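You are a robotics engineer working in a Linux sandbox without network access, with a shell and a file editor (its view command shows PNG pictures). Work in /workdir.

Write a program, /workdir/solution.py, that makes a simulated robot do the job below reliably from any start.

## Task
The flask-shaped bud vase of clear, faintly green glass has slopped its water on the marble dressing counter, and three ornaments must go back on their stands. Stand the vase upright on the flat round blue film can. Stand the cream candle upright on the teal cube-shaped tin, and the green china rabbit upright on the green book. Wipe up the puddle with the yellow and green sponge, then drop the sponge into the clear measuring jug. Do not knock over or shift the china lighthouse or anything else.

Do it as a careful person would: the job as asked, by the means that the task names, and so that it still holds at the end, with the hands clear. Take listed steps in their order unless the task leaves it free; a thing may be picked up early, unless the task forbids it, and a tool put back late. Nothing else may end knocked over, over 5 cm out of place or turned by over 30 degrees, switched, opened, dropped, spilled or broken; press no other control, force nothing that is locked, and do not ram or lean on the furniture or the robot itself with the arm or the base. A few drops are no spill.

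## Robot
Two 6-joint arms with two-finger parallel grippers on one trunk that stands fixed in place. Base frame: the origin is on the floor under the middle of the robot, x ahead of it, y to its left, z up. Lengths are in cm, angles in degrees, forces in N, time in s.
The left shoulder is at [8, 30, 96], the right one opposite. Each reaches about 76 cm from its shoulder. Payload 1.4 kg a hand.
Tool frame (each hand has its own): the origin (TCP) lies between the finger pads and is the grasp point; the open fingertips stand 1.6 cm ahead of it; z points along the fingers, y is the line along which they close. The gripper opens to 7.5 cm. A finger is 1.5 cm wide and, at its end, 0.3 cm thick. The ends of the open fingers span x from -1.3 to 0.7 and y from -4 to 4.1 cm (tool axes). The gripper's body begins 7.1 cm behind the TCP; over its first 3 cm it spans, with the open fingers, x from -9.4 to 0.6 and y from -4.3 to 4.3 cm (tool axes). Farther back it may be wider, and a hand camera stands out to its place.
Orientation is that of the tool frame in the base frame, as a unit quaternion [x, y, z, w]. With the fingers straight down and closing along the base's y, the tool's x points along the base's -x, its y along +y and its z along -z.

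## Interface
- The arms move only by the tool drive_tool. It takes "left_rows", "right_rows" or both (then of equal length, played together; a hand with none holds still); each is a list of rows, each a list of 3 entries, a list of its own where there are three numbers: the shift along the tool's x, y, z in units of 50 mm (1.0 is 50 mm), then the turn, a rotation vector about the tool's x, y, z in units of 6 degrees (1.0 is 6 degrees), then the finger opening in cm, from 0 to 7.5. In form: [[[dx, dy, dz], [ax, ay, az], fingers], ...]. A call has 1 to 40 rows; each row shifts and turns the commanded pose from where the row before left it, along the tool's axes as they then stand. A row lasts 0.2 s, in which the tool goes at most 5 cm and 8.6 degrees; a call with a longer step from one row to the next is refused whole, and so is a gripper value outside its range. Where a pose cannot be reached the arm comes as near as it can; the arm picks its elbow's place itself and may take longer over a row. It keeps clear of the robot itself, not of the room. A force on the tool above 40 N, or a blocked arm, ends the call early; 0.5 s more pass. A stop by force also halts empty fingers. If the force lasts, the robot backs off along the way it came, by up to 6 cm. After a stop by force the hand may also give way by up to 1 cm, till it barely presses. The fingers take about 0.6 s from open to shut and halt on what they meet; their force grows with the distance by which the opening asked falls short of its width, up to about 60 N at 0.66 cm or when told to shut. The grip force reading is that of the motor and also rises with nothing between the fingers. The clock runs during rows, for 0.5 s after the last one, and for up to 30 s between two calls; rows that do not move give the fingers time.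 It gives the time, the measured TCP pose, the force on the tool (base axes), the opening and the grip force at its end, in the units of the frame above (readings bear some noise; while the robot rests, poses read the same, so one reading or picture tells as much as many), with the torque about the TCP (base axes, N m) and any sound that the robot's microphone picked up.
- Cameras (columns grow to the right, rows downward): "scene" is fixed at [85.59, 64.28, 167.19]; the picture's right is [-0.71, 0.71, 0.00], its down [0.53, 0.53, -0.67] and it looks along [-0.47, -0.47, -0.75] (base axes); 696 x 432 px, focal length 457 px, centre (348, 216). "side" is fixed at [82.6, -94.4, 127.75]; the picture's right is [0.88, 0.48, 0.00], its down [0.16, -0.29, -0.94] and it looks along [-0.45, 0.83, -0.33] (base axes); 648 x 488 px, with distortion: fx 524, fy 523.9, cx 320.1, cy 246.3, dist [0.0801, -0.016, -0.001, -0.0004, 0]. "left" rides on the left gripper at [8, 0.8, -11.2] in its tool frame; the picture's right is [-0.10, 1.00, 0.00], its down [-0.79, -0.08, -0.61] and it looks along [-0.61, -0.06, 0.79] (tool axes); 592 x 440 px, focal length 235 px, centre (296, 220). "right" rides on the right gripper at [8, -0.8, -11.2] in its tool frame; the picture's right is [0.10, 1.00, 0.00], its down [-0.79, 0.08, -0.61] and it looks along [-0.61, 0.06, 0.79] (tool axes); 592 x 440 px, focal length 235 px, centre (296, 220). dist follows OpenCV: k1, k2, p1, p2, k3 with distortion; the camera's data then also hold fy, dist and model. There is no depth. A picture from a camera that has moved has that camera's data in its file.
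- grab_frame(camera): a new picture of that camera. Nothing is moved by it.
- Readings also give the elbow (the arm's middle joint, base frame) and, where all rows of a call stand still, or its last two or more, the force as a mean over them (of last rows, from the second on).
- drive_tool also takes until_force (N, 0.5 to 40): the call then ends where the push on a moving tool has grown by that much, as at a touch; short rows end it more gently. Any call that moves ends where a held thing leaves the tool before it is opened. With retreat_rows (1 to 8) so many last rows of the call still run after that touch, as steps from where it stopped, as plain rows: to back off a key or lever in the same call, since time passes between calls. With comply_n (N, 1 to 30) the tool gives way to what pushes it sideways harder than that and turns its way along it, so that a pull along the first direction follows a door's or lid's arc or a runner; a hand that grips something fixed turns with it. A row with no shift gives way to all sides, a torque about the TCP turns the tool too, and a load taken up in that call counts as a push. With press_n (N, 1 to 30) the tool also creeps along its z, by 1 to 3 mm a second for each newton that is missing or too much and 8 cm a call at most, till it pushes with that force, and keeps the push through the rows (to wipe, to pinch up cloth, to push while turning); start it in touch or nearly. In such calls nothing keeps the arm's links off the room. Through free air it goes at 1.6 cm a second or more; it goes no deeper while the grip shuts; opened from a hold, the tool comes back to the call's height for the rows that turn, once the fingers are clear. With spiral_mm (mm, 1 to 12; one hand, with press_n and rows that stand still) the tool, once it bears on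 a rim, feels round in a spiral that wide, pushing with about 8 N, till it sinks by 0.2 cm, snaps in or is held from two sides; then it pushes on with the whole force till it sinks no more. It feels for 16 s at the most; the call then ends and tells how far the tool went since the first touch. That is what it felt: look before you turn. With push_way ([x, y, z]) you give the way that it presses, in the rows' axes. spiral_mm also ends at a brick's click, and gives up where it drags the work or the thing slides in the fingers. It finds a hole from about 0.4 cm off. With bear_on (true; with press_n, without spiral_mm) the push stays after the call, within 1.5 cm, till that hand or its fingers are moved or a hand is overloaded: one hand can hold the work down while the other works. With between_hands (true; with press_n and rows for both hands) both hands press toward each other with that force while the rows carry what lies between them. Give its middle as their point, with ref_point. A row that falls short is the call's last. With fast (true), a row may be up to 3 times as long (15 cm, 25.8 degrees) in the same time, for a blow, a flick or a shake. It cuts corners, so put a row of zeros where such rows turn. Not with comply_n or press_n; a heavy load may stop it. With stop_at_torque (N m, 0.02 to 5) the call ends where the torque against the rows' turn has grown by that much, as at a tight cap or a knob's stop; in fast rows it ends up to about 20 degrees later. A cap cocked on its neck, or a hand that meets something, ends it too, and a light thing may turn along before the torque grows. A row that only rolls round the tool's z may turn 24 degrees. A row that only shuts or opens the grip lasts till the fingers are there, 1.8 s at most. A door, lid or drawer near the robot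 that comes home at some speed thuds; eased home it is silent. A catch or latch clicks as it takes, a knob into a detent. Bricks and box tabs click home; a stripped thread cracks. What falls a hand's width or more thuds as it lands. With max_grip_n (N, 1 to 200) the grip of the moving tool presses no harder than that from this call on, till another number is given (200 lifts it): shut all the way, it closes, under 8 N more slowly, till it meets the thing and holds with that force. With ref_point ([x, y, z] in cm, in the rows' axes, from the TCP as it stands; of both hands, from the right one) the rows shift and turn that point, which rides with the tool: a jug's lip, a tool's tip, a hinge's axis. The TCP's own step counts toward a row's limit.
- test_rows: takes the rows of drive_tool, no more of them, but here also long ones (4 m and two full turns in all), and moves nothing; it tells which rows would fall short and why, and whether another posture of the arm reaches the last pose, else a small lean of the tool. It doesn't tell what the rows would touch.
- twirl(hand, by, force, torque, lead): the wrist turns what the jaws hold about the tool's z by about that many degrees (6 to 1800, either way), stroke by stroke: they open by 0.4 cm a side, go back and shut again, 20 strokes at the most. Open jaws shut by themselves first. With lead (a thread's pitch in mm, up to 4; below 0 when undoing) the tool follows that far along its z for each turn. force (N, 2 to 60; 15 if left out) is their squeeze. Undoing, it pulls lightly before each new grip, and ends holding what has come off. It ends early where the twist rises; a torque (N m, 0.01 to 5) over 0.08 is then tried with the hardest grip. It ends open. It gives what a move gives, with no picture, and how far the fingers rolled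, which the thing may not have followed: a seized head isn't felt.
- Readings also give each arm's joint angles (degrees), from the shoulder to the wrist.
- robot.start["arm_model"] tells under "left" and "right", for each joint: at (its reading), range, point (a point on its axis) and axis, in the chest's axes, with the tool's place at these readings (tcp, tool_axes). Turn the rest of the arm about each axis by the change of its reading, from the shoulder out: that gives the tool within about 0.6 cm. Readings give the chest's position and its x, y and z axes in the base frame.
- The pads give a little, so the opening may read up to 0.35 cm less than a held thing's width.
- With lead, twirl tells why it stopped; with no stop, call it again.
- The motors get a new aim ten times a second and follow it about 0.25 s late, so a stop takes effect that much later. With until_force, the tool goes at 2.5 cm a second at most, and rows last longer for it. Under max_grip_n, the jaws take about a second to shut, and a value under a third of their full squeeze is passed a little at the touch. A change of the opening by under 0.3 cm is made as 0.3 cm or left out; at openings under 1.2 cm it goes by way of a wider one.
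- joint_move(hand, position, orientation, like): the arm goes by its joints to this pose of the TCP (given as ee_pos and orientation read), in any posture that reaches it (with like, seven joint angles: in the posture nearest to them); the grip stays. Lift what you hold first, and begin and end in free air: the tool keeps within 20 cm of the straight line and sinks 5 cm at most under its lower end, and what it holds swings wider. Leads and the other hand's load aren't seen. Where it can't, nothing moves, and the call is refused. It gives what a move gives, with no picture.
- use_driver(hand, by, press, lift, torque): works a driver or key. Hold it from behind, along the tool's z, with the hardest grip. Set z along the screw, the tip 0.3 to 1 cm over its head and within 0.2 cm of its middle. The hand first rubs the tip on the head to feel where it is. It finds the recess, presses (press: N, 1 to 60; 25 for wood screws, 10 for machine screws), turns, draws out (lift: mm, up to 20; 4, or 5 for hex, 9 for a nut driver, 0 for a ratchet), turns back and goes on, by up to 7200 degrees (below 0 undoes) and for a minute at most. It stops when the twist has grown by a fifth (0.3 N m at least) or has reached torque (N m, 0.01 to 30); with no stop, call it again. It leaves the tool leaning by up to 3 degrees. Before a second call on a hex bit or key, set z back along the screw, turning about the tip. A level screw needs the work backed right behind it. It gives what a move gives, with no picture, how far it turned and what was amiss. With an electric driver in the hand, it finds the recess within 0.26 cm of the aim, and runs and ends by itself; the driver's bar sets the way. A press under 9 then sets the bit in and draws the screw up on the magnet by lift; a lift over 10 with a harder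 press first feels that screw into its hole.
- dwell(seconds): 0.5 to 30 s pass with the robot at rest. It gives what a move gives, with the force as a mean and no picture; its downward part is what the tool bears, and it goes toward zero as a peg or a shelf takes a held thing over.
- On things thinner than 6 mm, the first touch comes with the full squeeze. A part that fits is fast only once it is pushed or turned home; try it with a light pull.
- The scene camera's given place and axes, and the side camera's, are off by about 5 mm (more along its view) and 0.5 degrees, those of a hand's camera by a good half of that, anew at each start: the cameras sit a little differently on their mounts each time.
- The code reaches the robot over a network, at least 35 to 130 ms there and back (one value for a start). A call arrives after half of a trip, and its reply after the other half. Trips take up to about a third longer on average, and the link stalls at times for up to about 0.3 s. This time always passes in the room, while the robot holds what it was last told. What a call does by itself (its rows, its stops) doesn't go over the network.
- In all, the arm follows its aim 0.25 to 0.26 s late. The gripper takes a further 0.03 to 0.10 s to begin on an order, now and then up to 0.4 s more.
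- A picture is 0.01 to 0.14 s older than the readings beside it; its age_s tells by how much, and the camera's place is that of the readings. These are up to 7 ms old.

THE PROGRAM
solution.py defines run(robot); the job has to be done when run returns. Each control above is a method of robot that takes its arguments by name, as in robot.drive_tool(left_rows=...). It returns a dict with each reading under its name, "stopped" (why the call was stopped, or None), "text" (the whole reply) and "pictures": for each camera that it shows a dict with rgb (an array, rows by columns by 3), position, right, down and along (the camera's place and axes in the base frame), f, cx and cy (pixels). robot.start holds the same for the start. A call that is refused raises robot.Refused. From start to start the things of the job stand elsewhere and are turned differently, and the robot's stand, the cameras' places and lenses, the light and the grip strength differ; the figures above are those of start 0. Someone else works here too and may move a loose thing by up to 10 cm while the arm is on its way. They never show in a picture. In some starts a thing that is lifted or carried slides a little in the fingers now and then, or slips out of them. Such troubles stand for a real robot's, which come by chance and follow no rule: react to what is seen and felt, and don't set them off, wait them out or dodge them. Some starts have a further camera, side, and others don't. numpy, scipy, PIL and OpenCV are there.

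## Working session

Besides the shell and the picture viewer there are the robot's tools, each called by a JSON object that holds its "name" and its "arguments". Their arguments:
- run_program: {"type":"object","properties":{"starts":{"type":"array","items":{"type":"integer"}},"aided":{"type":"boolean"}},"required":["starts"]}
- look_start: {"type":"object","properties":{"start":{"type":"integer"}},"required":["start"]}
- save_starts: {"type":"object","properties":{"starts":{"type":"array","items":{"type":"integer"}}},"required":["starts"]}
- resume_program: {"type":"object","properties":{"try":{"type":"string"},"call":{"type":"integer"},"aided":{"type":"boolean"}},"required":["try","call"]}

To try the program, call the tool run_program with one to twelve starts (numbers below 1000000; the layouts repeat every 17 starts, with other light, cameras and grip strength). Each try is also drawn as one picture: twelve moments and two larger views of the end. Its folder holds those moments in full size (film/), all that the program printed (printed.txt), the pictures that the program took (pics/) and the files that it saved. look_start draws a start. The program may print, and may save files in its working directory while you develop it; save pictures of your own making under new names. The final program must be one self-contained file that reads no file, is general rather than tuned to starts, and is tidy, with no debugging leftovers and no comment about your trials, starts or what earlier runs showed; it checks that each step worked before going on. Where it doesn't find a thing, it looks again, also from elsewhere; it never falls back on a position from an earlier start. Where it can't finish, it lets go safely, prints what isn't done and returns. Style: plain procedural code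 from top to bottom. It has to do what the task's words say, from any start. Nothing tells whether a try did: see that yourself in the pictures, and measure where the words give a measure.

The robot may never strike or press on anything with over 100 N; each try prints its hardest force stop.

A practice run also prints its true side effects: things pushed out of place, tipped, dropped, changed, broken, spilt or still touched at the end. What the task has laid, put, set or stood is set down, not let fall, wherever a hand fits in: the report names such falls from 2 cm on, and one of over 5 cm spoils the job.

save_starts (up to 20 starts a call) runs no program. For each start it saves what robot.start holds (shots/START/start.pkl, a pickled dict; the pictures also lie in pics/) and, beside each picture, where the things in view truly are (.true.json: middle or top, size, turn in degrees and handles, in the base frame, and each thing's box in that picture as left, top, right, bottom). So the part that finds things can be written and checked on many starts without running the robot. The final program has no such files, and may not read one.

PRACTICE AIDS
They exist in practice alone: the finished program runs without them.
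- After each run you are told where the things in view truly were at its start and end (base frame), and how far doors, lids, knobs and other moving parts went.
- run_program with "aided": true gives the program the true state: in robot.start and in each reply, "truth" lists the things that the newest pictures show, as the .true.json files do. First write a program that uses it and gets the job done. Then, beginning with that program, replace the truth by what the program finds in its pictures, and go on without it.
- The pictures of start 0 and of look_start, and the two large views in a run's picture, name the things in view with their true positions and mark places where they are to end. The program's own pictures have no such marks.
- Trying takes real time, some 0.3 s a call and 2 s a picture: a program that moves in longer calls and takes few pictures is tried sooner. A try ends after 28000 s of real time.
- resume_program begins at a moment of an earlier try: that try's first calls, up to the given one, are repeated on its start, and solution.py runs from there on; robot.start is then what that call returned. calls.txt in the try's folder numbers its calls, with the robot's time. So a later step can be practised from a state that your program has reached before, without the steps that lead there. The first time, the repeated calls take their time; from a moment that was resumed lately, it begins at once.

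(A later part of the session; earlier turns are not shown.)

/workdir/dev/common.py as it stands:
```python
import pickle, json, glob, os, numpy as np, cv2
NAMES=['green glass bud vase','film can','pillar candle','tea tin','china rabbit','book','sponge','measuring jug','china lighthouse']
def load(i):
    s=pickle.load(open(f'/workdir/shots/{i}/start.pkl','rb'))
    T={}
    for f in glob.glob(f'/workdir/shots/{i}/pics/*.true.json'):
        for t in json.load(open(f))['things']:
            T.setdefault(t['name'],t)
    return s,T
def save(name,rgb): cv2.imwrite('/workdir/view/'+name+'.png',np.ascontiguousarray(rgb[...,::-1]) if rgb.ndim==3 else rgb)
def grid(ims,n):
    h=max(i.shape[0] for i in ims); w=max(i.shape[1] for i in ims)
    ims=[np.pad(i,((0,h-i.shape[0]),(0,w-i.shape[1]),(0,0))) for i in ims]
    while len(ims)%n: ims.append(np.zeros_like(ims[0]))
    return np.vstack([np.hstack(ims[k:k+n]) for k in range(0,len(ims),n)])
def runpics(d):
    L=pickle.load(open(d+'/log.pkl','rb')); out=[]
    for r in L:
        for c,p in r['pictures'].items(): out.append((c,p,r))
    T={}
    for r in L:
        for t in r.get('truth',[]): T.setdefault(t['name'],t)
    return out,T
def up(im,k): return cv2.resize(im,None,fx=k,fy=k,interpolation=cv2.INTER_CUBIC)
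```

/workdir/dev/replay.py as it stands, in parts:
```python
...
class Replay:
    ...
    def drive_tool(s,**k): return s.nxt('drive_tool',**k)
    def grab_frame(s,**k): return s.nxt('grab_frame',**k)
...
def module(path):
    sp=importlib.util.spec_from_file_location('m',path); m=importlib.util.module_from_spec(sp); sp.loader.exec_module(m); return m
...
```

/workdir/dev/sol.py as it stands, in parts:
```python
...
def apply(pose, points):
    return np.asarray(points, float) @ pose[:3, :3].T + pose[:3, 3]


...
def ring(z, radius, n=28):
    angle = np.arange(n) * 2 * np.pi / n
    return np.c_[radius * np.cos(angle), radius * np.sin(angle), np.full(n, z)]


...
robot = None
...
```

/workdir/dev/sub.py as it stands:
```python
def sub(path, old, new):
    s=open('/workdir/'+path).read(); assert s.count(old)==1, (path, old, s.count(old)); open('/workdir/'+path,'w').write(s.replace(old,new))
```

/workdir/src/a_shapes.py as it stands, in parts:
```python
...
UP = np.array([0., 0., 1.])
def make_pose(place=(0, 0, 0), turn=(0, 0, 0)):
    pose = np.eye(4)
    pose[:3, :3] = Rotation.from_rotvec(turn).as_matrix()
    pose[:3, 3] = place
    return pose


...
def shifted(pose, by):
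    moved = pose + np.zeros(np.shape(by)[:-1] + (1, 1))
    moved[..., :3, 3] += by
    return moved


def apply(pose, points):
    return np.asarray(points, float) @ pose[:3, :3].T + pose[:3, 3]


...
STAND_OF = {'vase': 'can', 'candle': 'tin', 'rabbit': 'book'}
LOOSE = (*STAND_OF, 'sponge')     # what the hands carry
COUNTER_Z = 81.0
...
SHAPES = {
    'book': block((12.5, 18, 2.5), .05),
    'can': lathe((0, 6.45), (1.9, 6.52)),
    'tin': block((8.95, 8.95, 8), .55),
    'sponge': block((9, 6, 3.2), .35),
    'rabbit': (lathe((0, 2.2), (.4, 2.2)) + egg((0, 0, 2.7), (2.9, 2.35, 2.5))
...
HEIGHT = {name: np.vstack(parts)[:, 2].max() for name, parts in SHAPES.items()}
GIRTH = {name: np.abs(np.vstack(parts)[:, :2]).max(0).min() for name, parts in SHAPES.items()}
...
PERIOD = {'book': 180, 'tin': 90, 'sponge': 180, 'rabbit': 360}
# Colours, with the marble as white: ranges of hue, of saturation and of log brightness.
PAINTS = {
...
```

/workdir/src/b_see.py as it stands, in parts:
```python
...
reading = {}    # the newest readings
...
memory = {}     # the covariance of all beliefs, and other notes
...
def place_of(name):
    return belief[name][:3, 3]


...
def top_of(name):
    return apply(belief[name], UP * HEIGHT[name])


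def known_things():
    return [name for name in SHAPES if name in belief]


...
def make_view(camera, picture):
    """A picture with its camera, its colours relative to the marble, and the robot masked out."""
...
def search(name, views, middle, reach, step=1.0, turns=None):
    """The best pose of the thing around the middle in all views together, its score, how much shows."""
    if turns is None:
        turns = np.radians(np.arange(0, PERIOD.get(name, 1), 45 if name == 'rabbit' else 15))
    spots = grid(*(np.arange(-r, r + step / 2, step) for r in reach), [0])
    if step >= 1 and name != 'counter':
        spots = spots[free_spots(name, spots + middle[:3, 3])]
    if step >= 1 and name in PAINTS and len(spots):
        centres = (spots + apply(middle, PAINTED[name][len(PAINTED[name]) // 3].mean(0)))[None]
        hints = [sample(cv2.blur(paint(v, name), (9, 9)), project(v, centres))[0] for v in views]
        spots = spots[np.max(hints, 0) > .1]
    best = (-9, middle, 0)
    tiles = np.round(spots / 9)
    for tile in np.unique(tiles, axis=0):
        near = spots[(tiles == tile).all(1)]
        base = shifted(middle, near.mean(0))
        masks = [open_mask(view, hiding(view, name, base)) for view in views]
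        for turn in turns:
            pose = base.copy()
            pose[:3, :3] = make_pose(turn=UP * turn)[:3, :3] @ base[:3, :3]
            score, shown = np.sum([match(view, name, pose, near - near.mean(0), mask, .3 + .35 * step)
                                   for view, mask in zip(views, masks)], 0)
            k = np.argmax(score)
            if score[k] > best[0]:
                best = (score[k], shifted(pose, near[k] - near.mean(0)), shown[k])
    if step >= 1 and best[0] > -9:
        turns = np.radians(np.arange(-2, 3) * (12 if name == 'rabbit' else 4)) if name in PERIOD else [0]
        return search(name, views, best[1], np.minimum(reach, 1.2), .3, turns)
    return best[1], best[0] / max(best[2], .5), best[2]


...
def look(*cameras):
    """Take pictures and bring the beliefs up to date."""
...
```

View /workdir/view/a.png

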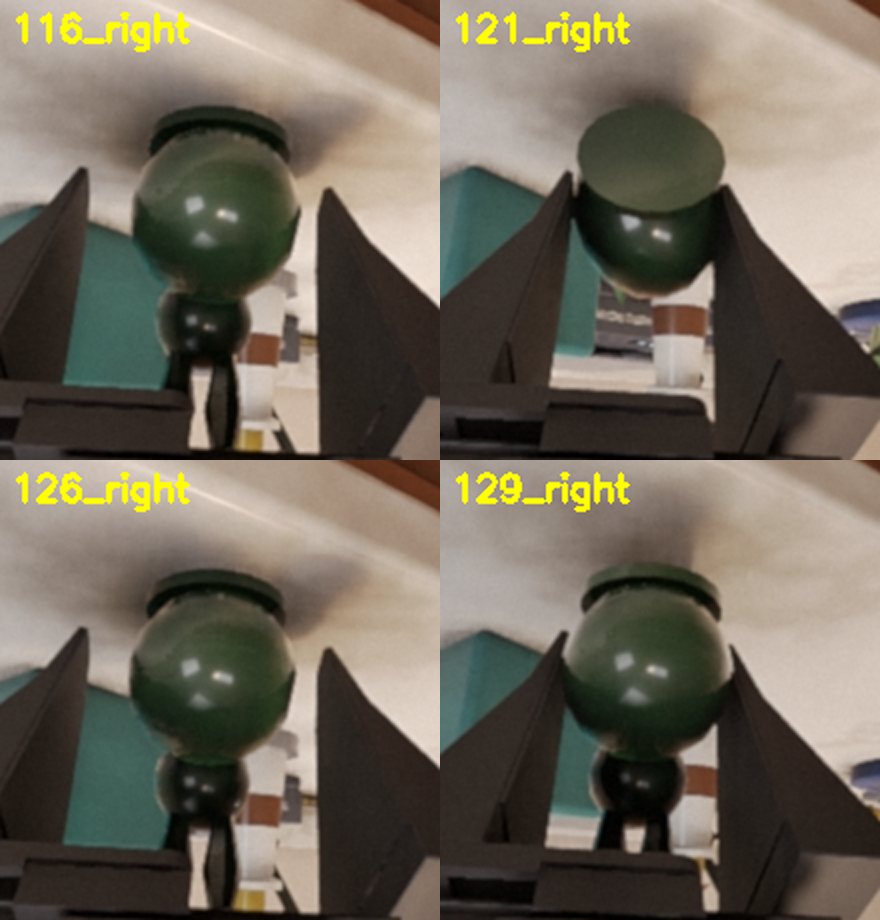

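```bash
cd /workdir/dev; cat > slides.py <<'E'
"""slides.py: true change of each held thing's seat in the hand, per hold"""
import glob,pickle,numpy as np
from scipy.spatial.transform import Rotation as R
from multiprocessing import Pool
np.set_printoptions(suppress=True,precision=1,linewidth=200)
KEY={'green glass bud vase':'vase','pillar candle':'candle','china rabbit':'rabbit','sponge':'sponge'}
def one(d):
    log=pickle.load(open(d,'rb')); rd={}; T={}; hold=None; out=[]
    for k,(n,a,r) in enumerate(log):
        if not isinstance(r,dict): continue
        rd.update(r); fresh={t['name']:t for t in r.get('truth') or []}; T.update(fresh)
        if n=='drive_tool' and 'max_grip_n' in a:
            h='left' if 'left_rows' in a else 'right'
            name=min((x for x in T if x in KEY),key=lambda x:np.linalg.norm(np.array(T[x]['centre'])-rd[h+'_ee_pos']))
            hold=dict(run=d.split('/')[-2],h=h,name=name,seq=[]); out.append(hold); fresh[name]=T[name]
        if hold:
            h=hold['h']; w=rd[h+'_width']
            if w>6.8 or 'left the tool' in (r.get('stopped') or '') or w<1.5:
                hold['end']='open' if w>6.8 else 'LEFT'; hold=None; continue
            if hold['name'] in fresh:
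                t=fresh[hold['name']]; Q=R.from_quat(rd[h+'_orientation'])
                hold['seq'].append((k,Q.inv().apply(np.array(t['centre'])-rd[h+'_ee_pos']),t.get('tilt',0),w,rd[h+'_grasp_force'],np.array(t['centre'])-rd[h+'_ee_pos']))
    return out
if __name__=='__main__':
    with Pool(2) as p: H=sum(p.map(one,[d for d in sorted(glob.glob('/workdir/runs/*/log.pkl')) if int(d.split('/')[-2][:3])>=9],1),[])
    pickle.dump(H,open('holds.pkl','wb'))
    for nm in ('vase','candle','rabbit'):
        S=[h for h in H if KEY[h['name']]==nm]; print(nm,len(S))
        for h in S:
            s=h['seq']; 
            if not s: continue
            z=[x[5][2]-s[0][5][2] for x in s]; tl=[x[2] or 0 for x in s]
            if min(z)<-.8 or max(tl)>6 or h.get('end')=='LEFT':
                keep=[0]+[i for i in range(1,len(s)) if abs(z[i]-z[i-1])>.25 or abs(tl[i]-tl[i-1])>2]
                print('  ',h['run'],h.get('end'),' '.join('%d:dz%.1f/t%d/w%.1f'%(s[i][0],z[i],tl[i],s[i][3]) for i in keep))
E
time python3 slides.py
```

```text
vase 84
   009_start10 open 22:dz0.0/t0/w3.7 23:dz-0.3/t1/w3.6 28:dz-5.1/t8/w3.6 51:dz-5.0/t10/w3.6
   009_start10 open 82:dz0.0/t3/w3.2 87:dz-0.0/t5/w3.2
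   010_start37 open 21:dz0.0/t0/w3.4 22:dz-0.1/t3/w3.4 27:dz0.2/t8/w3.3 32:dz0.1/t4/w3.3
   010_start40 open 18:dz0.0/t0/w3.5 19:dz-0.6/t2/w3.6 20:dz-1.3/t3/w3.5
   010_start49 open 23:dz0.0/t1/w3.5 29:dz-3.7/t7/w3.6
   011_start61 open 18:dz0.0/t0/w3.5 19:dz-0.3/t4/w3.5 20:dz-3.1/t1/w3.6
   012_start67 open 20:dz0.0/t0/w3.5 26:dz0.2/t4/w3.4 32:dz0.2/t5/w3.3
   012_start70 open 29:dz0.0/t0/w3.5 30:dz-0.1/t3/w3.5 31:dz-2.5/t2/w3.5 35:dz-2.0/t4/w3.5
   016_start100005 LEFT 19:dz0.0/t0/w3.6 20:dz-0.2/t3/w3.6 21:dz-0.3/t0/w3.6
   016_start100005 open 150:dz0.0/t0/w3.3 151:dz-0.0/t4/w3.3
   016_start100005 LEFT 186:dz0.0/t0/w4.4
   016_start270016 open 31:dz0.0/t0/w3.3 32:dz-0.3/t2/w3.3 36:dz-2.0/t3/w3.5 40:dz-2.0/t6/w3.5
   016_start350023 open 19:dz0.0/t0/w3.6 20:dz-0.6/t1/w3.4 24:dz-0.8/t5/w3.4
   017_start270016 open 37:dz0.0/t1/w3.3
candle 74
   011_start51 open 57:dz0.0/t0/w5.2 58:dz-0.0/t3/w5.2 62:dz-0.1/t5/w5.2
   011_start58 open 53:dz0.0/t0/w5.1 54:dz-0.1/t3/w5.1 58:dz0.2/t4/w5.1
   012_start67 LEFT 63:dz0.0/t0/w5.0 64:dz-0.0/t3/w5.0
   016_start260015 LEFT 64:dz0.0/t0/w5.2 65:dz-0.1/t3/w5.2
rabbit 79
   009_start0 LEFT 113:dz0.0/t0/w4.8
   010_start37 LEFT 105:dz0.0/t0/w4.8
   010_start48 LEFT 101:dz0.0/t0/w4.8
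   011_start50 open 93:dz0.0/t0/w4.9 98:dz0.5/t6/w4.9
   011_start59 open 88:dz0.0/t1/w4.8 92:dz0.7/t8/w4.8 117:dz0.9/t10/w4.8
   011_start61 LEFT 126:dz0.0/t0/w4.8
   012_start69 open 103:dz0.0/t0/w4.8 108:dz-0.1/t5/w4.8 113:dz-0.0/t8/w4.8
   013_start800009 LEFT 89:dz0.0/t0/w4.9
   016_start320020 LEFT 97:dz0.0/t0/w4.9
   016_start350023 LEFT 128:dz0.0/t0/w4.8 129:dz-0.2/t3/w4.8
real	0m6.328s
user	0m2.484s
sys	0m5.105s
```

```bash
cd /workdir; cp -r src src_v1; cd dev; cat > /tmp/r.py <<'E'
import sys; sys.path.insert(0,'/workdir/dev')
from replay import *
from scipy.spatial import ConvexHull
m=module('/workdir/dev/sol.py'); np.set_printoptions(suppress=True,precision=2)
def egg(mid,r):
    d=np.random.default_rng(0).standard_normal((6000,3)); d/=np.linalg.norm(d,axis=1)[:,None]; return d*r+mid
P=np.vstack([m.ring(0,2.2,200),m.ring(.4,2.2,200),egg((0,0,2.7),(2.9,2.35,2.5)),egg((1.8,0,6),(1.8,1.5,1.6)),egg((1.4,.7,8.4),(.4,.4,1.7)),egg((1.4,-.7,8.4),(.4,.4,1.7))])
P=P[ConvexHull(P).vertices]
for com in ([.37,0,3.29],[0,0,2.7],[.2,0,3],[.3,0,4]):
    az,pol=np.meshgrid(np.radians(np.arange(0,360,2)),np.radians(np.arange(0,181,2)),indexing='ij')
    D=np.stack([np.sin(pol)*np.cos(az),np.sin(pol)*np.sin(az),-np.cos(pol)],-1)
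    H=np.array([((P-com)@d.T).max(0) for d in D])
    from scipy.ndimage import minimum_filter
    M=minimum_filter(H,5,mode=('wrap','nearest'))
    print(com,[(int(i*2),int(j*2),round(float(H[i,j]),2)) for i,j in zip(*np.where(H==M)) if 0<j<90])
log=pickle.load(open('/workdir/runs/016_start320020/log.pkl','rb'))
last=None
for k,(n,a,r) in enumerate(log):
    if isinstance(r,dict):
        for t in r.get('truth') or []:
            if t['name']=='china rabbit' and (last is None or t['centre']!=last['centre']): print(k,t); last=t
log=pickle.load(open('/workdir/runs/016_start260015/log.pkl','rb'))
last=None
for k,(n,a,r) in enumerate(log):
    if isinstance(r,dict):
        for t in r.get('truth') or []:
            if t['name']=='pillar candle' and (last is None or t['centre']!=last['centre']): print(k,t); last=t
E
python3 /tmp/r.py | cut -c1-330; cat crop3.py
```

```text
[0.37, 0, 3.29] [(82, 100, 2.21), (164, 120, 2.79), (180, 122, 2.8), (196, 120, 2.79), (278, 100, 2.21)]
[0, 0, 2.7] [(90, 92, 2.35), (180, 122, 2.8), (270, 94, 2.35)]
[0.2, 0, 3] [(82, 100, 2.28), (164, 120, 2.79), (180, 122, 2.81), (196, 120, 2.79), (278, 100, 2.29)]
[0.3, 0, 4] [(82, 100, 2.1), (92, 102, 2.1), (100, 104, 2.11), (108, 106, 2.15), (136, 114, 2.29), (144, 116, 2.33), (154, 118, 2.37), (164, 120, 2.37), (180, 122, 2.36), (196, 120, 2.37), (206, 118, 2.37), (216, 116, 2.33), (224, 114, 2.29), (252, 106, 2.14), (260, 104, 2.11), (268, 102, 2.1), (278, 100, 2.1)]
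0 {'name': 'china rabbit', 'centre': [46.2, -19.1, 86.0], 'size': [5.4, 6.7, 10.0], 'yaw': 88.0, 'tilt': 0, 'foot_top_z': [81.0, 91.1]}
97 {'name': 'china rabbit', 'centre': [46.3, -19.2, 86.1], 'size': [5.4, 6.7, 10.0], 'yaw': 88.0, 'tilt': 0, 'foot_top_z': [81.0, 91.1]}
98 {'name': 'china rabbit', 'centre': [45.8, -19.3, 88.3], 'size': [5.4, 6.7, 10.0], 'yaw': 88.0, 'tilt': 2, 'foot_top_z': [83.1, 93.4]}
101 {'name': 'china rabbit', 'centre': [56.4, -26.9, 82.8], 'size': [5.4, 6.7, 10.0], 'yaw': 94.0, 'tilt': 102, 'foot_top_z': [77.6, 87.9]}
0 {'name': 'pillar candle', 'centre': [44.4, -14.3, 86.0], 'size': [5.2, 5.2, 10.0], 'yaw': -180.0, 'tilt': 0, 'foot_top_z': [81.0, 91.0]}
64 {'name': 'pillar candle', 'centre': [44.4, -14.2, 86.0], 'size': [5.2, 5.2, 10.0], 'yaw': -179.0, 'tilt': 0, 'foot_top_z': [81.0, 91.0]}
65 {'name': 'pillar candle', 'centre': [43.5, -14.7, 87.6], 'size': [5.2, 5.2, 10.0], 'yaw': -179.0, 'tilt': 3, 'foot_top_z': [82.4, 92.8]}
66 {'name': 'pillar candle', 'centre': [44.1, -14.3, 89.2], 'size': [5.2, 5.2, 10.0], 'yaw': -179.0, 'tilt': 1, 'foot_top_z': [84.1, 94.2]}
69 {'name': 'pillar candle', 'centre': [44.4, -19.1, 83.6], 'size': [5.2, 5.2, 10.0], 'yaw': 28.0, 'tilt': 90, 'foot_top_z': [80.0, 87.3]}
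"""crop3.py RUN:call:thing[:cams] .. crops at the TRUE place with the current build's paint, from the state of that run at that look"""
from replay import *
from multiprocessing import Pool
import copy,io
def state(a):
    run,k=a; f=f'/tmp/snap/v_{run}_{k}.pkl'
    try: return pickle.load(open(f,'rb'))
    except FileNotFoundError: pass
    out={}
    def hook(m,kk,views):
        if kk==k: out.update(copy.deepcopy(dict(views=views,belief=m.belief,memory={x:y for x,y in m.memory.items() if x!='sights'},holding=m.holding,mount=m.mount,reading={x:y for x,y in m.reading.items() if x!='pictures'},true=m._TRUE)))
    so=sys.stdout
    try: play(run,k,hook)
    finally: sys.stdout=so
    pickle.dump(out,open(f,'wb')); return out
def put(m,o):
    for k in ('belief','memory','holding','mount','reading'): getattr(m,k).clear(); getattr(m,k).update(copy.deepcopy(o[k]))
    m._TRUE.clear(); m._TRUE.update(o['true']); m.memory['sights']={n:{} for n in m.SHAPES}
    for v in o['views']: v['paint']={}
    return o['views']
def true_place(m,name):
    T=m._truth(); off=np.mean([m.middle_of(n)-T[n] for n in ('can','tin','book') if n in m.belief],0)*[1,1,0]
    yaw=np.radians(m._TRUE[m._KEY[name]].get('yaw',0)-60*(name=='rabbit'))
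    return m.make_pose(T[name]+off-m.UP*m.HEIGHT[name]/2,m.UP*yaw)
if __name__=='__main__':
    import sol as m
    args=[a.split(':') for a in sys.argv[1:]]
    with Pool(2) as p: S=p.map(state,[(a[0],int(a[1])) for a in args],1)
    ims=[]
    for a,o in zip(args,S):
        views=put(m,o); name=a[2]; m.belief[name]=true_place(m,name)
        for v in views:
            if len(a)>3 and v['camera'][:2] not in a[3] or m.fit_at(v,name)[1]<.05: continue
            c=m.project(v,m.middle_of(name)); r=min(300,10*v['f']/max(m.depth_of(v,m.middle_of(name)),1))
            M=np.array([[90/r,0,90-c[0]*90/r],[0,90/r,90-c[1]*90/r]])
            A=cv2.warpAffine(v['rgb'],M,(180,180),flags=cv2.INTER_CUBIC); om=m.open_mask(v,m.hiding(v,name,m.belief[name]))
            B=cv2.warpAffine(np.dstack([m.paint(v,name)*255,m.paint(v,name)*255,(1-om)*160]).astype(np.uint8),M,(180,180))
            for u in m.project(v,m.edge_of(v,name,m.belief[name],90)[0])@M[:,:2].T+M[:,2]:
                if 0<=u[0]<180 and 0<=u[1]<180: cv2.circle(B,(int(u[0]),int(u[1])),1,(255,0,0),-1)
            cv2.putText(A,'%s %s %.2f/%.2f'%(a[0][9:],v['camera'][:2],*m.fit_at(v,name)),(2,12),0,.42,(255,0,255)); ims.append(np.vstack([A,B]))
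            sil=cv2.erode(m.silhouette(v,[m.apply(m.belief[name],p) for p in m.PAINTED[name]]),np.ones((3,3)))*om>0
            if sil.any():
                r_,b,l=v['colour'][sil].T; q=[15,50,85]
                print(a[0][9:],name,v['camera'],'hue',np.percentile(np.degrees(np.arctan2(b,r_))%360,q).round(),'sat',np.percentile(np.hypot(r_,b),q).round(2),'l',np.percentile(l,q).round(2),'rgb',np.median(v['rgb'][sil],0),'white',m.memory['white'][v['camera']].round(2))
    C.save('a',C.grid(ims,7))
```

```bash
cd /workdir; cat > solution.py <<'E'
def run(robot):
    def show(tag, r):
        t = [x for x in robot.grab_frame(camera='scene')['truth'] if x['name'] == 'china rabbit']
        print(tag, r['right_ee_pos'], r['right_width'], r['right_grasp_force'], t and (t[0]['centre'], t[0]['tilt']))
    still = [[0, 0, 0], [0, 0, 0], 0]
    for force in (25, 60, 18, 13, 9, 6, 4, 2.5, 1.5):
        r = robot.drive_tool(right_rows=[still] * 4, max_grip_n=force)
        show(f'{force} still', r)
        r = robot.drive_tool(right_rows=[[[0, 0, -.3], [0, 0, 0], 0]] * 2 + [[[0, 0, .3], [0, 0, 0], 0]] * 2 + [still] * 5)
        show(f'{force} moved', r)
        if r['right_width'] < 3: break
E
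sed -n 108,116p runs/019_start79/calls.txt
```

```text
108 137.0 s grab_frame
109 138.7 s drive_tool
110 138.8 s grab_frame
111 141.7 s drive_tool
112 143.1 s drive_tool
113 143.1 s grab_frame
114 143.3 s grab_frame
115 143.4 s grab_frame
116 150.3 s drive_tool
```

{"name": "resume_program", "arguments": {"try": "019_start79", "call": 112, "aided": true}}

```text
start 79: the program ran to its end; ended at 178 s after 36 calls; force stops 0; side effects: figurine is still touched; sponge was laid on the spill, not wiped over it; picture: runs/020_start79/film.png
truly, at the start (base frame, cm): green glass bud vase middle [62.0, 5.4, 87.5], turned 93.0 degrees; film can middle [65.0, 17.0, 82.0], turned 0.0 degrees; pillar candle middle [54.6, -2.9, 86.0], turned 168.0 degrees; tea tin middle [63.0, -23.3, 85.0], turned 158.0 degrees; china rabbit middle [48.7, -21.5, 86.0], turned 84.0 degrees; book middle [57.8, -50.1, 82.3], turned -24.0 degrees; sponge middle [50.4, 25.2, 82.7]; measuring jug middle [54.5, 50.9, 88.3], turned 90.0 degrees; china lighthouse middle [63.4, -10.6, 87.3], turned 81.0 degrees; photo scanner scan key middle [75.0, -21.0, 86.4], slid to -0.0 (shut 0.0, open 0.4); mounted photo middle [75.5, -36.0, 81.1], turned -93.0 degrees; penlight battery middle [77.0, 29.8, 82.1], turned 0.0 degrees; penlight battery middle [77.0, 33.8, 82.1], turned 0.0 degrees; battery tray middle [77.0, 36.0, 81.6], turned -90.0 degrees; penlight battery middle [77.0, 37.8, 82.1], turned 0.0 degrees; penny coin middle [58.0, 64.0, 81.5], turned -78.0 degrees
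truly, at the end (base frame, cm): green glass bud vase middle [65.4, 17.0, 89.4], turned 90.0 degrees; film can middle [65.0, 17.0, 82.0], turned 0.0 degrees; pillar candle middle [63.5, -23.5, 94.0], turned 172.0 degrees; tea tin middle [63.0, -23.3, 85.0], turned 157.0 degrees; china rabbit middle [48.4, -21.8, 88.9], turned 86.0 degrees; book middle [57.8, -50.1, 82.3], turned -24.0 degrees; sponge middle [50.4, 25.2, 82.7]; measuring jug middle [54.5, 50.9, 88.3], turned 90.0 degrees; china lighthouse middle [63.4, -10.6, 87.3], turned 81.0 degrees; photo scanner scan key middle [75.0, -21.0, 86.4], slid to -0.0 (shut 0.0, open 0.4); mounted photo middle [75.5, -36.0, 81.1], turned -93.0 degrees; keepsakes top drawer middle [64.8, -2.5, 66.6], slid to 0.0 (shut 0.0, open 36.0); mounted photo middle [75.0, -52.0, 81.1], turned -87.0 degrees; photo scanner middle [90.0, -12.0, 83.5], turned -90.0 degrees
truly, parts that move: photo scanner scan key slides from 0 (shut) to 4 (open) mm: -0 at the start, -0 to -0 on the way, -0 at the end; keepsakes top drawer slides from 0 (shut) to 360 (open) mm: 0 at the start, 0 to 0 on the way, 0 at the end; photo scanner lid turns from 0 (shut) to 100 (open) degrees: -0 at the start, -0 to -0 on the way, -0 at the end; hair dryer switch turns from 0 (shut) to 100 (open) degrees: 0 at the start, 0 to 0 on the way, 0 at the end
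25 still [48.29, -21.68, 85.59] 4.92 21.6 ([48.4, -21.7, 88.2], 2)
25 moved [48.05, -21.91, 86.13] 4.92 21.8 ([48.2, -22.0, 88.8], 2)
60 still [48.26, -21.77, 86.28] 4.88 49.6 ([48.4, -21.8, 88.9], 2)
60 moved [48.08, -21.8, 86.17] 4.88 49.6 ([48.2, -21.8, 88.8], 2)
18 still [48.26, -21.78, 86.28] 4.92 22.3 ([48.4, -21.8, 88.9], 1)
18 moved [47.98, -21.88, 86.16] 4.92 21.5 ([48.1, -21.9, 88.8], 2)
13 still [48.01, -21.85, 86.16] 4.95 15.7 ([48.2, -21.9, 88.8], 2)
13 moved [48.05, -21.82, 86.16] 4.95 15.6 ([48.2, -21.9, 88.8], 2)
9 still [48.12, -21.78, 86.22] 4.95 11.1 ([48.3, -21.8, 88.9], 2)
9 moved [48.1, -21.81, 86.19] 4.95 10.3 ([48.2, -21.9, 88.9], 2)
6 still [48.21, -21.72, 86.25] 4.95 5.7 ([48.3, -21.8, 88.9], 2)
6 moved [48.09, -21.86, 86.16] 4.95 5.4 ([48.3, -21.9, 88.8], 5)
4 still [48.1, -21.85, 86.17] 4.95 5.6 ([48.3, -21.9, 88.8], 5)
4 moved [48.08, -21.84, 86.15] 4.95 5.3 ([48.3, -21.8, 88.8], 5)
2.5 still [48.09, -21.83, 86.16] 4.95 5.2 ([48.3, -21.8, 88.8], 5)
2.5 moved [48.07, -21.83, 86.2] 4.95 5.0 ([48.3, -21.8, 88.8], 5)
1.5 still [48.09, -21.82, 86.21] 4.95 5.7 ([48.3, -21.8, 88.8], 5)
1.5 moved [48.23, -21.8, 86.27] 4.95 5.5 ([48.4, -21.8, 88.9], 4)
```

```bash
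cd /workdir; cp dev/final_v1.py solution.py
```

```text
(no output)
```

```bash
cd /workdir; grep -n "DBG" src/b_see.py | cut -c1-200; sed -n 1,260p src/d_job.py; cat dev/sub.py dev/build.sh
```

```text
479:        note('   find', name, len(views), '%.2f' % score, pose[:3, 3].round(1))  #DBG
553:        note('   unchanged', name, '%.2f/%.2f' % (score, shown))  #DBG
564:    note('   follow', name, 'was %.2f/%.2f new %.2f' % (score, shown, best), (pose[:3, 3] - place_of(name)).round(1))  #DBG
580:        note('   FAIL facing was %.2f new %.2f' % (score, best))  #DBG
610:    report(views)  #DBG
676:    note('   puddle', cells[middle].round(1), 'core %.2f' % core[middle], 'area', mask.sum() * CELL ** 2)  #DBG
684:    note('   water left', mask.sum() * CELL ** 2, 'seen %.2f' % seen[puddle].mean())  #DBG

# ---------------------------------------------------------------- looking about

def home_pose(hand):
    return tool_pose([26, 32 * SIDE[hand], 106], -10 * SIDE[hand], 22) @ belief[hand]


def viewing_pose(hand, y):
    """A pose high before the counter's edge, at y or as near as the hand gets, for its camera to look."""
    y = SIDE[hand] * max(y * SIDE[hand], 6)
    return tool_pose([max(place_of('counter')[0] - 8, 24), y, 111], (y - 30 * SIDE[hand]) * 1.2, 30) @ belief[hand]


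def go_home(hand):
    for _ in range(3):
        if travel(hand, home_pose(hand)):
            break
        rise(hand, 3)


def survey():
    """Raise both hands, look at the counter and find everything."""
    send({hand: rows_along(hand, [shifted(read_pose(hand), [-2, 0, 9]), home_pose(hand)], 3) for hand in SIDE})
    find_counter(grab(['scene']))
    send({hand: rows_along(hand, [viewing_pose(hand, 23 * SIDE[hand])], 3) for hand in SIDE})
    views = []
    for hand in SIDE:
        picture = robot.grab_frame(camera=hand)['pictures'][hand]
        find_mount(hand, [robot.start['pictures'][hand], picture])
        views.append(make_view(hand, picture))
    send({hand: rows_along(hand, [home_pose(hand)], 3) for hand in SIDE})
    views += grab(['scene', 'side'])
    find_all(views)
    remember(views)
    memory['puddle'] = find_puddle(views)
    report(views)  #DBG


def unseen(names):
    return [name for name in names if name not in belief or name in memory['lost']]


def locate(*names):
    """Make sure of where these things are, if need be by looking again from other places."""
    for left, right in ((30, -30), (10, -45), (45, -10), (20, -20)):
        if not unseen(names):
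            break
        travel('left', viewing_pose('left', left))
        travel('right', viewing_pose('right', right))
        find_missing(look_round(*SIDE))
        for hand in SIDE:
            go_home(hand)
    return not unseen(names)


# ---------------------------------------------------------------- taking a thing

# Per thing: height of the grasp, least and greatest width in the grip, squeeze in N, and how
# far the hand stands back from the grasp while its fingers are still clear of the thing.
HOLD = {'vase': (9, 2.4, 4.6, 25, 7.5), 'candle': (6.5, 4.4, 5.7, 25, 7.5),
        'rabbit': (3, 3.9, 5.9, 25, 9), 'sponge': (2.5, 2.5, 6.2, 10, 3.8)}
PAD_OFFSET = .5     # the pads' middle lies this far from the TCP, to the tool's -x
PALM = 6.3          # a held thing may reach this far back between the fingers


def grasps_of(name):
    """The ways to hold the thing, as tool poses in its own frame, and a price for each."""
    headings = {'rabbit': grid([0, 180], [-24, -12, 0, 12, 24]).sum(1), 'sponge': [0, 180]}
    options = grid(headings.get(name, np.arange(0, 360, 10)), np.arange(0, 71, 7),
                   [0, -8, 8, -16, 16] if name in headings else [0])
    poses, prices = [], []
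    for heading, tilt, lean in options:
        pose = tool_pose(UP * HOLD[name][0], heading, tilt) @ make_pose([PAD_OFFSET, 0, 0], [np.radians(lean), 0, 0])
        shallow = max(0, -PALM - apply(np.linalg.inv(pose), np.vstack(SHAPES[name]))[:, 2].min())
        askew = abs((heading + 90) % 180 - 90) if name in headings else 0
        slant = tilt / 12 if name == 'sponge' else (tilt - 30) / 22
        poses.append(backed(pose, shallow))
        prices.append(2 * shallow + (lean / 9) ** 2 + (askew / 20) ** 2 + slant ** 2)
    return np.array(poses), np.array(prices)


def setting_poses(pose, spot):
    """The poses in which a thing may stand on the spot, and a price for turning it so far."""
    spins = np.arange(-90, 91, 10)
    yaw = np.arctan2(pose[1, 0], pose[0, 0])
    return np.array([make_pose(spot, UP * (yaw + np.radians(spin))) for spin in spins]), (spins / 70) ** 2


def price_at(hand, name, poses):
    """The price of the hand at these poses round the thing, backed off from it, and lifting it."""
    distance = HOLD[name][4]
    stages = [poses, backed(poses, distance / 2), backed(poses, distance + 3), shifted(poses, 4 * UP)]
    return np.max([price(hand, stage, hand_balls(OPEN), [name]) for stage in stages], 0)


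def choose_grasp(name, pose, spot, sweep=()):
    """The least price for taking the thing from the pose to the spot, with its hand and grasp.

    The hand should also be able to shift it from the spot by each step of the sweep.
    """
    grasps, own_prices = grasps_of(name)
    goals, spin_prices = setting_poses(pose, spot)
    best = (np.inf, None, None)
    for hand in SIDE:
        prices = own_prices + price_at(hand, name, pose @ grasps)
        able = np.flatnonzero(prices < IMPOSSIBLE)
        if len(able):
            ends = goals @ grasps[able, None]
            strains = [strain(joint_room(hand, shifted(ends, step))) / 2 for step in sweep]
            prices = prices[able] + (price_at(hand, name, ends) + sum(strains) + spin_prices).min(1)
            if prices.min() < best[0]:
                best = (prices.min(), hand, grasps[able[prices.argmin()]])
    return best


def close_in(hand, name, grasp):
    """Bring the open fingers round the thing, looking on the way; False if it moves or is lost."""
    planned, distance = belief[name].copy(), HOLD[name][4]
    if not travel(hand, backed(planned @ grasp, distance + 3)):
        return False
    for k, stop in enumerate((distance, distance, distance / 2, 0, 0)):
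        doubt(name, (.3, .3, 0), (0, 0, 3 if name in PERIOD else 0))
        if k == 0 or evidence(look(hand), name)[0] < .35:
            views = look_round(hand)
        if k == 0 and name == 'rabbit':
            check_facing(views, name)
        swung = np.degrees(np.linalg.norm(turn_between(planned, belief[name])))
        if name in memory['lost'] or np.linalg.norm(place_of(name) - planned[:3, 3]) > 2 or swung > 20:
            note('   abort: moved', (place_of(name) - planned[:3, 3]).round(1), 'swung %.0f' % swung)  #DBG
            return False
        goal = backed(belief[name] @ grasp, stop)
        off = apply(np.linalg.inv(goal), true_pose(hand)[:3, 3])
        note('   entry', k, off.round(2))  #DBG
        if stop < distance and abs(off[1]) > .6 and not move(hand, backed(goal, -off[2])):
            return False
        if not (move if stop < distance else line_up)(hand, goal):
            return False
    return True


def take(hand, name, grasp):
    """Grip the thing and lift it a little; False if that fails, or if it slides and is put back."""
    height, narrowest, widest, squeeze, _ = HOLD[name]
    if not close_in(hand, name, grasp):
        note('   FAIL close_in', name)  #DBG
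        return False
    tell('before grip', hand)  #DBG
    set_fingers(hand, 0, max_grip_n=squeeze)
    tell('gripped', hand)  #DBG
    if not narrowest < reading[hand + '_width'] < widest:
        note('   FAIL width', name)  #DBG
        return False
    seat = np.linalg.inv(true_pose(hand)) @ belief[name]
    seat[1, 3] -= apply(seat, UP * height)[1]
    holding[hand], level = (name, seat), place_of(name)[2]
    rise(hand, 3.5)
    tell('lifted', hand)  #DBG
    if hand in holding:
        look_round(hand)
        note('   slid %.1f' % np.linalg.norm((holding[hand][1] - seat)[:3, 3]))  #DBG
        if np.linalg.norm((holding[hand][1] - seat)[:3, 3]) > 1.8:
            note('   FAIL slid', name)  #DBG
            let_go(hand, level)
    return hand in holding


def withdraw(hand, name):
    """Open the fingers and draw them back from the thing."""
    if memory['opening'][hand] < OPEN:
        set_fingers(hand, OPEN)
    if name in belief and gap_to(name, true_pose(hand)[:3, 3]) < 4:
        rear = apply(np.linalg.inv(true_pose(hand)) @ belief[name], np.vstack(SHAPES[name]))[:, 2].min()
        drive(hand, [backed(true_pose(hand), np.clip(4.5 - rear, 2, HOLD[name][4] + 3))], 1.5)


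# ---------------------------------------------------------------- setting it down

def holding_pose(hand, pose):
    """The hand's pose that puts the held thing in this pose."""
    return pose @ np.linalg.inv(holding[hand][1])


def bring_over(hand, where):
    """Carry the held thing to just over the spot that where() gives, which may move meanwhile."""
    name = holding[hand][0]
    for _ in range(5):
        goals, spin_prices = setting_poses(belief[name], where())
        goal = goals[np.argmin(price_at(hand, name, holding_pose(hand, goals)) + spin_prices)]
        for height in (3, 1.5):
            pose = holding_pose(hand, shifted(goal, height * UP))
            arrived = travel(hand, pose) if height > 2 else move(hand, pose, 1, within=.5)
            tell('over', hand)  #DBG
            if hand not in holding:
                return False
            look_round(hand)
            if not arrived or np.linalg.norm(where() - goal[:3, 3]) > 1.5:
                break
            goal[:3, 3] = where()
        else:
            if np.linalg.norm((where() - place_of(name))[:2]) > .8:
                move(hand, shifted(true_pose(hand), (where() - place_of(name)) * [1, 1, 0]), 1, within=.5)
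            return hand in holding
    return False


def lower(hand, level):
    """Lower the held thing till the surface at this level bears it and the hand hardly sinks."""
    name, stalled = holding[hand][0], 0
    for _ in range(25):
        gap = place_of(name)[2] - level
        step = np.clip(gap, .6, 1.2)
        drive(hand, [shifted(true_pose(hand), -step * UP)], .6)
        tell('lower %.2f' % (place_of(name)[2] - level), hand)  #DBG
        new_gap = place_of(name)[2] - level
        stalled = stalled + step if gap - new_gap < step / 4 else 0
        if hand not in holding or new_gap < -.4 or stalled > (.5 if new_gap < .25 else 3):
            break


def let_go(hand, level):
    """Set the held thing down where it is, draw back and look at it; False if it fell."""
    name = holding[hand][0]
    lower(hand, level)
    held = hand in holding
    if held:
        drive(hand, [shifted(true_pose(hand), .5 * UP)], .5)
        tell('eased', hand)  #DBG
        holding.pop(hand, None)
        put_at(name, [*place_of(name)[:2], level])
    withdraw(hand, name)
    look_round(hand)
    return held


def free_places(name):
    """Places on the front of the counter, and the room there from other things and the puddle."""
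    spots = grid(np.arange(6, 20, 2) + place_of('counter')[0], np.arange(-44, 45, 2), [COUNTER_Z])
    room = [gap_to(other, spots + UP) for other in known_things() if other != name]
    if memory['puddle'] is not None:
        room.append(np.linalg.norm(spots[:, None] - counter_cells()[memory['puddle']], axis=2).min(1) + 2)
    return spots, np.min(room, 0)


def put_aside(hand):
    """Set the held thing down on the nearest free part of the counter."""
    name = holding[hand][0]
    spots, room = free_places(name)
    spot = spots[np.argmin(np.linalg.norm(spots - place_of(name), axis=1) + 5 * np.maximum(8 - room, 0))]
    bring_over(hand, lambda: spot)
    if hand in holding:
        let_go(hand, COUNTER_Z)


# ---------------------------------------------------------------- the ornaments

def is_on_stand(name):
    stand = STAND_OF[name]
    return not unseen([name]) and stand in belief and np.linalg.norm(place_of(name) - top_of(stand)) < 2.2


def sub(path, old, new):
    s=open('/workdir/'+path).read(); assert s.count(old)==1, (path, old, s.count(old)); open('/workdir/'+path,'w').write(s.replace(old,new))
cd /workdir
cat src/[a-z]_*.py dev/tail.py > dev/sol.py
cat src/[a-z]_*.py | grep -v '#DBG' > dev/final.py
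```

```bash
cd /workdir/dev; mkdir -p looks; cat > mklooks.py <<'E'
"""mklooks.py RUN..: the state at the entry of every look, for offline tests of the perception (looks/RUN.pkl)"""
from replay import *
from multiprocessing import Pool
import copy,os
def one(run):
    if os.path.exists(f'looks/{run}.pkl'): return
    m=module(f'/workdir/runs/{run}/solution.py'); log=pickle.load(open(f'/workdir/runs/{run}/log.pkl','rb')); out=[]; look=m.look
    def spy(*cams):
        st=copy.deepcopy(dict(belief=m.belief,memory={x:y for x,y in m.memory.items() if x not in('sights','wet')},holding=m.holding,mount=m.mount,reading={x:y for x,y in m.reading.items() if x not in('pictures','truth')}))
        k=len(m._LOG); views=look(*cams); out.append((k,len(m._LOG),st,copy.deepcopy(m._TRUE))); return views
    m.look=spy; so=sys.stdout
    try: m.run(Replay(log))
    except Stop: pass
    sys.stdout=so; pickle.dump(out,open(f'looks/{run}.pkl','wb')); print(run,len(out),flush=True)
def restore(m,st,T):
    for s in st: getattr(m,s).clear(); getattr(m,s).update(copy.deepcopy(st[s]))
    m.memory['sights']={n:{} for n in m.SHAPES}; m.memory['wet']=[]; m._TRUE.clear(); m._TRUE.update(T)
def feed(m,log,a,b,swap=None):
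    pics={log[k][1]['camera']:log[k][2]['pictures'][log[k][1]['camera']] for k in range(a,b)}
    pics.update(swap or {})
    m.grab=lambda cams:[m.make_view(c,pics[c]) for c in cams]
    return list(pics)
if __name__=='__main__':
    with Pool(2) as p: p.map(one,sys.argv[1:],1)
E
(OMP_NUM_THREADS=1 nohup python3 mklooks.py 019_start79 $(cd ../runs; ls -d 016_* 017_* 012_start6[3-9] 011_start59) > /tmp/mklooks.out 2>&1 &) ; sed -n 355,392p ../src/b_see.py; sed -n 538,615p ../src/b_see.py
```

```text
    points, normals = edge_of(view, name, belief[name], 70)
    if not len(points):
        return points, normals, np.zeros(0), np.zeros(0)
    scale = view['f'] / depth_of(view, points)
    steps = np.linspace(-1, 1, 41) * (np.maximum(reach * scale, 2) + 1.5)[:, None]
    rays = project(view, points)[:, None] + steps[..., None] * normals[:, None]
    seen = sample(open_mask(view, hiding(view, name, belief[name])), rays).min(1) > .5
    colour = sample(paint(view, name), rays)
    level = np.clip(colour[:, :14].mean(1, keepdims=True) / 2, .3, .5)
    run = np.cumsum(colour - level, 1)
    k, row = run.argmax(1), np.arange(len(points))
    offsets = (steps[row, k] + steps[row, np.minimum(k + 1, 40)]) / 2
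    clear = (run[row, k] > .2 * (k + 1)) & (run[row, k] - run[:, -1] > .15 * (40 - k))
    astride = rays[row, k][:, None] + [[-2.5], [2.5]] * normals[:, None]
    step = np.diff(sample(view['colour'], astride), axis=1)[:, 0] * [2, 2, 1]
    good = seen & clear & (k > 3) & (k < 37) & (np.linalg.norm(step, axis=1) > .1)    # shadows have no sharp edge
    if reach < .7:
        slope = np.linalg.norm(np.diff(sample(view['rgb'].astype(np.float32), rays), axis=1), axis=2)
        halfway = (steps[:, 1:] + steps[:, :-1]) / 2
        weight = (slope * np.exp(-.5 * ((halfway - offsets[:, None]) / 1.5) ** 2)) ** 3 + 1e-9
        offsets = (weight * halfway).sum(1) / weight.sum(1)
    return points[good], normals[good], offsets[good], scale[good]


def nudge(change, views):
    """Move all beliefs by their share of a change."""
    for name, slot in SLOT.items():
        if name in belief:
            step = make_pose(change[slot][:3], change[slot][3:])
            if name in SHAPES or name == 'counter':
                place = place_of(name) + step[:3, 3]
                belief[name] = step @ belief[name]
                belief[name][:3, 3] = place
            else:
                belief[name] = belief[name] @ step
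    for view in views:
        aim(view)

                then, now = (((colour - colour.mean(0)) * [3, 3, 1]).ravel() for colour in (then, now))
                likeness.append(np.corrcoef(then, now)[0, 1])
    return min(likeness, default=0) > .88


def follow(views, name):
    """Find a thing again that is no longer where it was. True if it has been moved."""
    score, shown = evidence(views, name)
    if shown < .5 and name not in memory['lost']:
        return False
    memory['usual'][name] = max(score, memory['usual'].get(name, .6))
    if score > .7 * memory['usual'][name]:
        memory['lost'].discard(name)
        return False
    if score > 0 and name not in memory['lost'] and unchanged(views, name):
        note('   unchanged', name, '%.2f/%.2f' % (score, shown))  #DBG
        return False
    areas = [([*place_of(name)[:2], COUNTER_Z], 12)]
    areas += [(top_of(stand), GIRTH[stand]) for stand in STAND_OF.values() if stand in belief and name in LOOSE
              and np.linalg.norm((place_of(stand) - place_of(name))[:2]) < 16]
    pose, best, _ = max((search(name, views, make_pose(middle), (reach, reach)) for middle, reach in areas),
                        key=lambda found: found[1])
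    if best < .5 and score < .25:
        far_pose, far_best, _ = search_counter(name, views)
        if far_best > max(best + .15, .42):
            pose, best = far_pose, far_best
    note('   follow', name, 'was %.2f/%.2f new %.2f' % (score, shown, best), (pose[:3, 3] - place_of(name)).round(1))  #DBG
    moved = best > max(.3, score + .12 + .15 / max(shown, .5))
    if moved:
        adopt(name, pose)
    if moved or score > .2:
        memory['lost'].discard(name)
    elif score < .05 and shown > .8:
        memory['lost'].add(name)
    return moved


def check_facing(views, name):
    """From near by, try again which way the thing faces."""
    (_, score, _), (pose, best, _) = (search(name, views, belief[name], (.6, .6), .3, np.radians(turns))
                                      for turns in ([-15, 0, 15], range(30, 331, 15)))
    if best > score + .04:
        note('   FAIL facing was %.2f new %.2f' % (score, best))  #DBG
        adopt(name, pose, .3)


def track_held(hand, views):
    """See how the thing now sits in the hand: it may have slid or swung between the pads."""
    name, seat = holding[hand]
    tool = true_pose(hand)
    belief[name] = tool @ seat
    doubt(name, .15, .5, afresh=True)
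    x, y, z = tool[:3, :3].T
    swing = 2.5 if name == 'sponge' or evidence(views, name)[0] < .45 else .6
    slips = np.array([np.r_[.3 * x, 0, 0, 0], np.r_[.3 * z, 0, 0, 0], np.r_[.4 * UP, 0, 0, 0],
                      np.radians(swing) * np.r_[np.cross(y, place_of(name) - tool[:3, 3]), y]])
    memory['cover'][SLOT[name], SLOT[name]] += slips.T @ slips
    refine(views, [[name]] * len(views), np.zeros(len(memory['cover'])))
    holding[hand] = name, np.linalg.inv(true_pose(hand)) @ belief[name]


def look(*cameras):
    """Take pictures and bring the beliefs up to date."""
    views = grab(cameras)
    for name in known_things():
        doubt(name, (.06, .06, 0), 0)
    settle(views)
    if len(views) > 1 and any([follow(views, name) for name in known_things() if not carried(name)]):
        settle(views)
    for hand in holding:
        track_held(hand, views)
    remember(views)
    report(views)  #DBG
    return views


def look_round(*hands):
    return look(*hands, 'scene', 'side')
```

```bash
cd /workdir/dev; cat > /tmp/e.py <<'E'
from sub import sub
sub('src/a_shapes.py','''def apply(pose, points):''','''def turned(pose, turn, about):
    """The pose, turned about a point by a rotation vector."""
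    return make_pose(about, turn) @ shifted(pose, -about)


def lean_of(pose):
    return np.degrees(np.arccos(np.clip(pose[2, 2], -1, 1)))


def apply(pose, points):''')
sub('src/a_shapes.py','''# Colours, with the marble''','''# How an ornament comes to lie if it topples: the turns from upright, as rotation vectors in degrees.
TOPPLED = {'vase': [(0, 97, 0)], 'candle': [(0, 90, 0)], 'rabbit': [(100, 14, 0), (-100, 14, 0)]}
# Colours, with the marble''')
sub('src/b_see.py','''def known_things():''','''def bottom_of(name, pose):
    return apply(pose, np.vstack(SHAPES[name]))[:, 2].min()


def lies(pose):
    return lean_of(pose) > 45


def known_things():''')
sub('src/b_see.py','''    if turns is None:
        turns = np.radians(np.arange(0, PERIOD.get(name, 1), 45 if name == 'rabbit' else 15))
''','''    period = 360 if lies(middle) else PERIOD.get(name, 1)
    if turns is None:
        turns = np.radians(np.arange(0, period, 20 if lies(middle) else 45 if name == 'rabbit' else 15))
''')
sub('src/b_see.py','''            pose = base.copy()
            pose[:3, :3] = make_pose(turn=UP * turn)[:3, :3] @ base[:3, :3]
''','''            pose = turned(base, UP * turn, apply(base, UP * HEIGHT.get(name, 0) / 3))
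''')
sub('src/b_see.py','''        turns = np.radians(np.arange(-2, 3) * (12 if name == 'rabbit' else 4)) if name in PERIOD else [0]
''','''        turns = np.arange(-2, 3) * (turns[1] / 3.75) if len(turns) > 1 else [0]
''')
sub('src/b_see.py','''    period = 360 if lies(middle) else PERIOD.get(name, 1)
    if turns is None:
        turns = np.radians(np.arange(0, period, 20 if lies(middle) else 45 if name == 'rabbit' else 15))
''','''    if turns is None:
        period, apart = (360, 20) if lies(middle) else (PERIOD.get(name, 1), 45 if name == 'rabbit' else 15)
        turns = np.radians(np.arange(0, period, apart))
''')
sub('src/b_see.py','''def follow(views, name):''','''def search_near(name, views, turn=(0, 0, 0)):
    """The best pose and score of the thing, so turned from upright, on the counter or a stand near its old place."""
    rest = make_pose(turn=np.radians(turn))
    rest[2, 3] = -bottom_of(name, rest) * lies(rest)
    areas = [([*place_of(name)[:2], COUNTER_Z], 12)]
    areas += [(top_of(stand), GIRTH[stand]) for stand in STAND_OF.values() if stand in belief and name in LOOSE
              and np.linalg.norm((place_of(stand) - place_of(name))[:2]) < 16]
    return max((search(name, views, shifted(rest, middle), (reach, reach))[:2] for middle, reach in areas),
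               key=lambda found: found[1])


def follow(views, name):''')
sub('src/b_see.py','''    areas = [([*place_of(name)[:2], COUNTER_Z], 12)]
    areas += [(top_of(stand), GIRTH[stand]) for stand in STAND_OF.values() if stand in belief and name in LOOSE
              and np.linalg.norm((place_of(stand) - place_of(name))[:2]) < 16]
    pose, best, _ = max((search(name, views, make_pose(middle), (reach, reach)) for middle, reach in areas),
                        key=lambda found: found[1])
''','''    pose, best = search_near(name, views)
''')
E
python3 /tmp/e.py; grep -n "def known_things" ../src/*.py; sh build.sh; cat /tmp/mklooks.out
```

```text
../src/b_see.py:66:def known_things():Traceback (most recent call last):
  File "/tmp/e.py", line 1, in <module>
    from sub import sub
ModuleNotFoundError: No module named 'sub'
```

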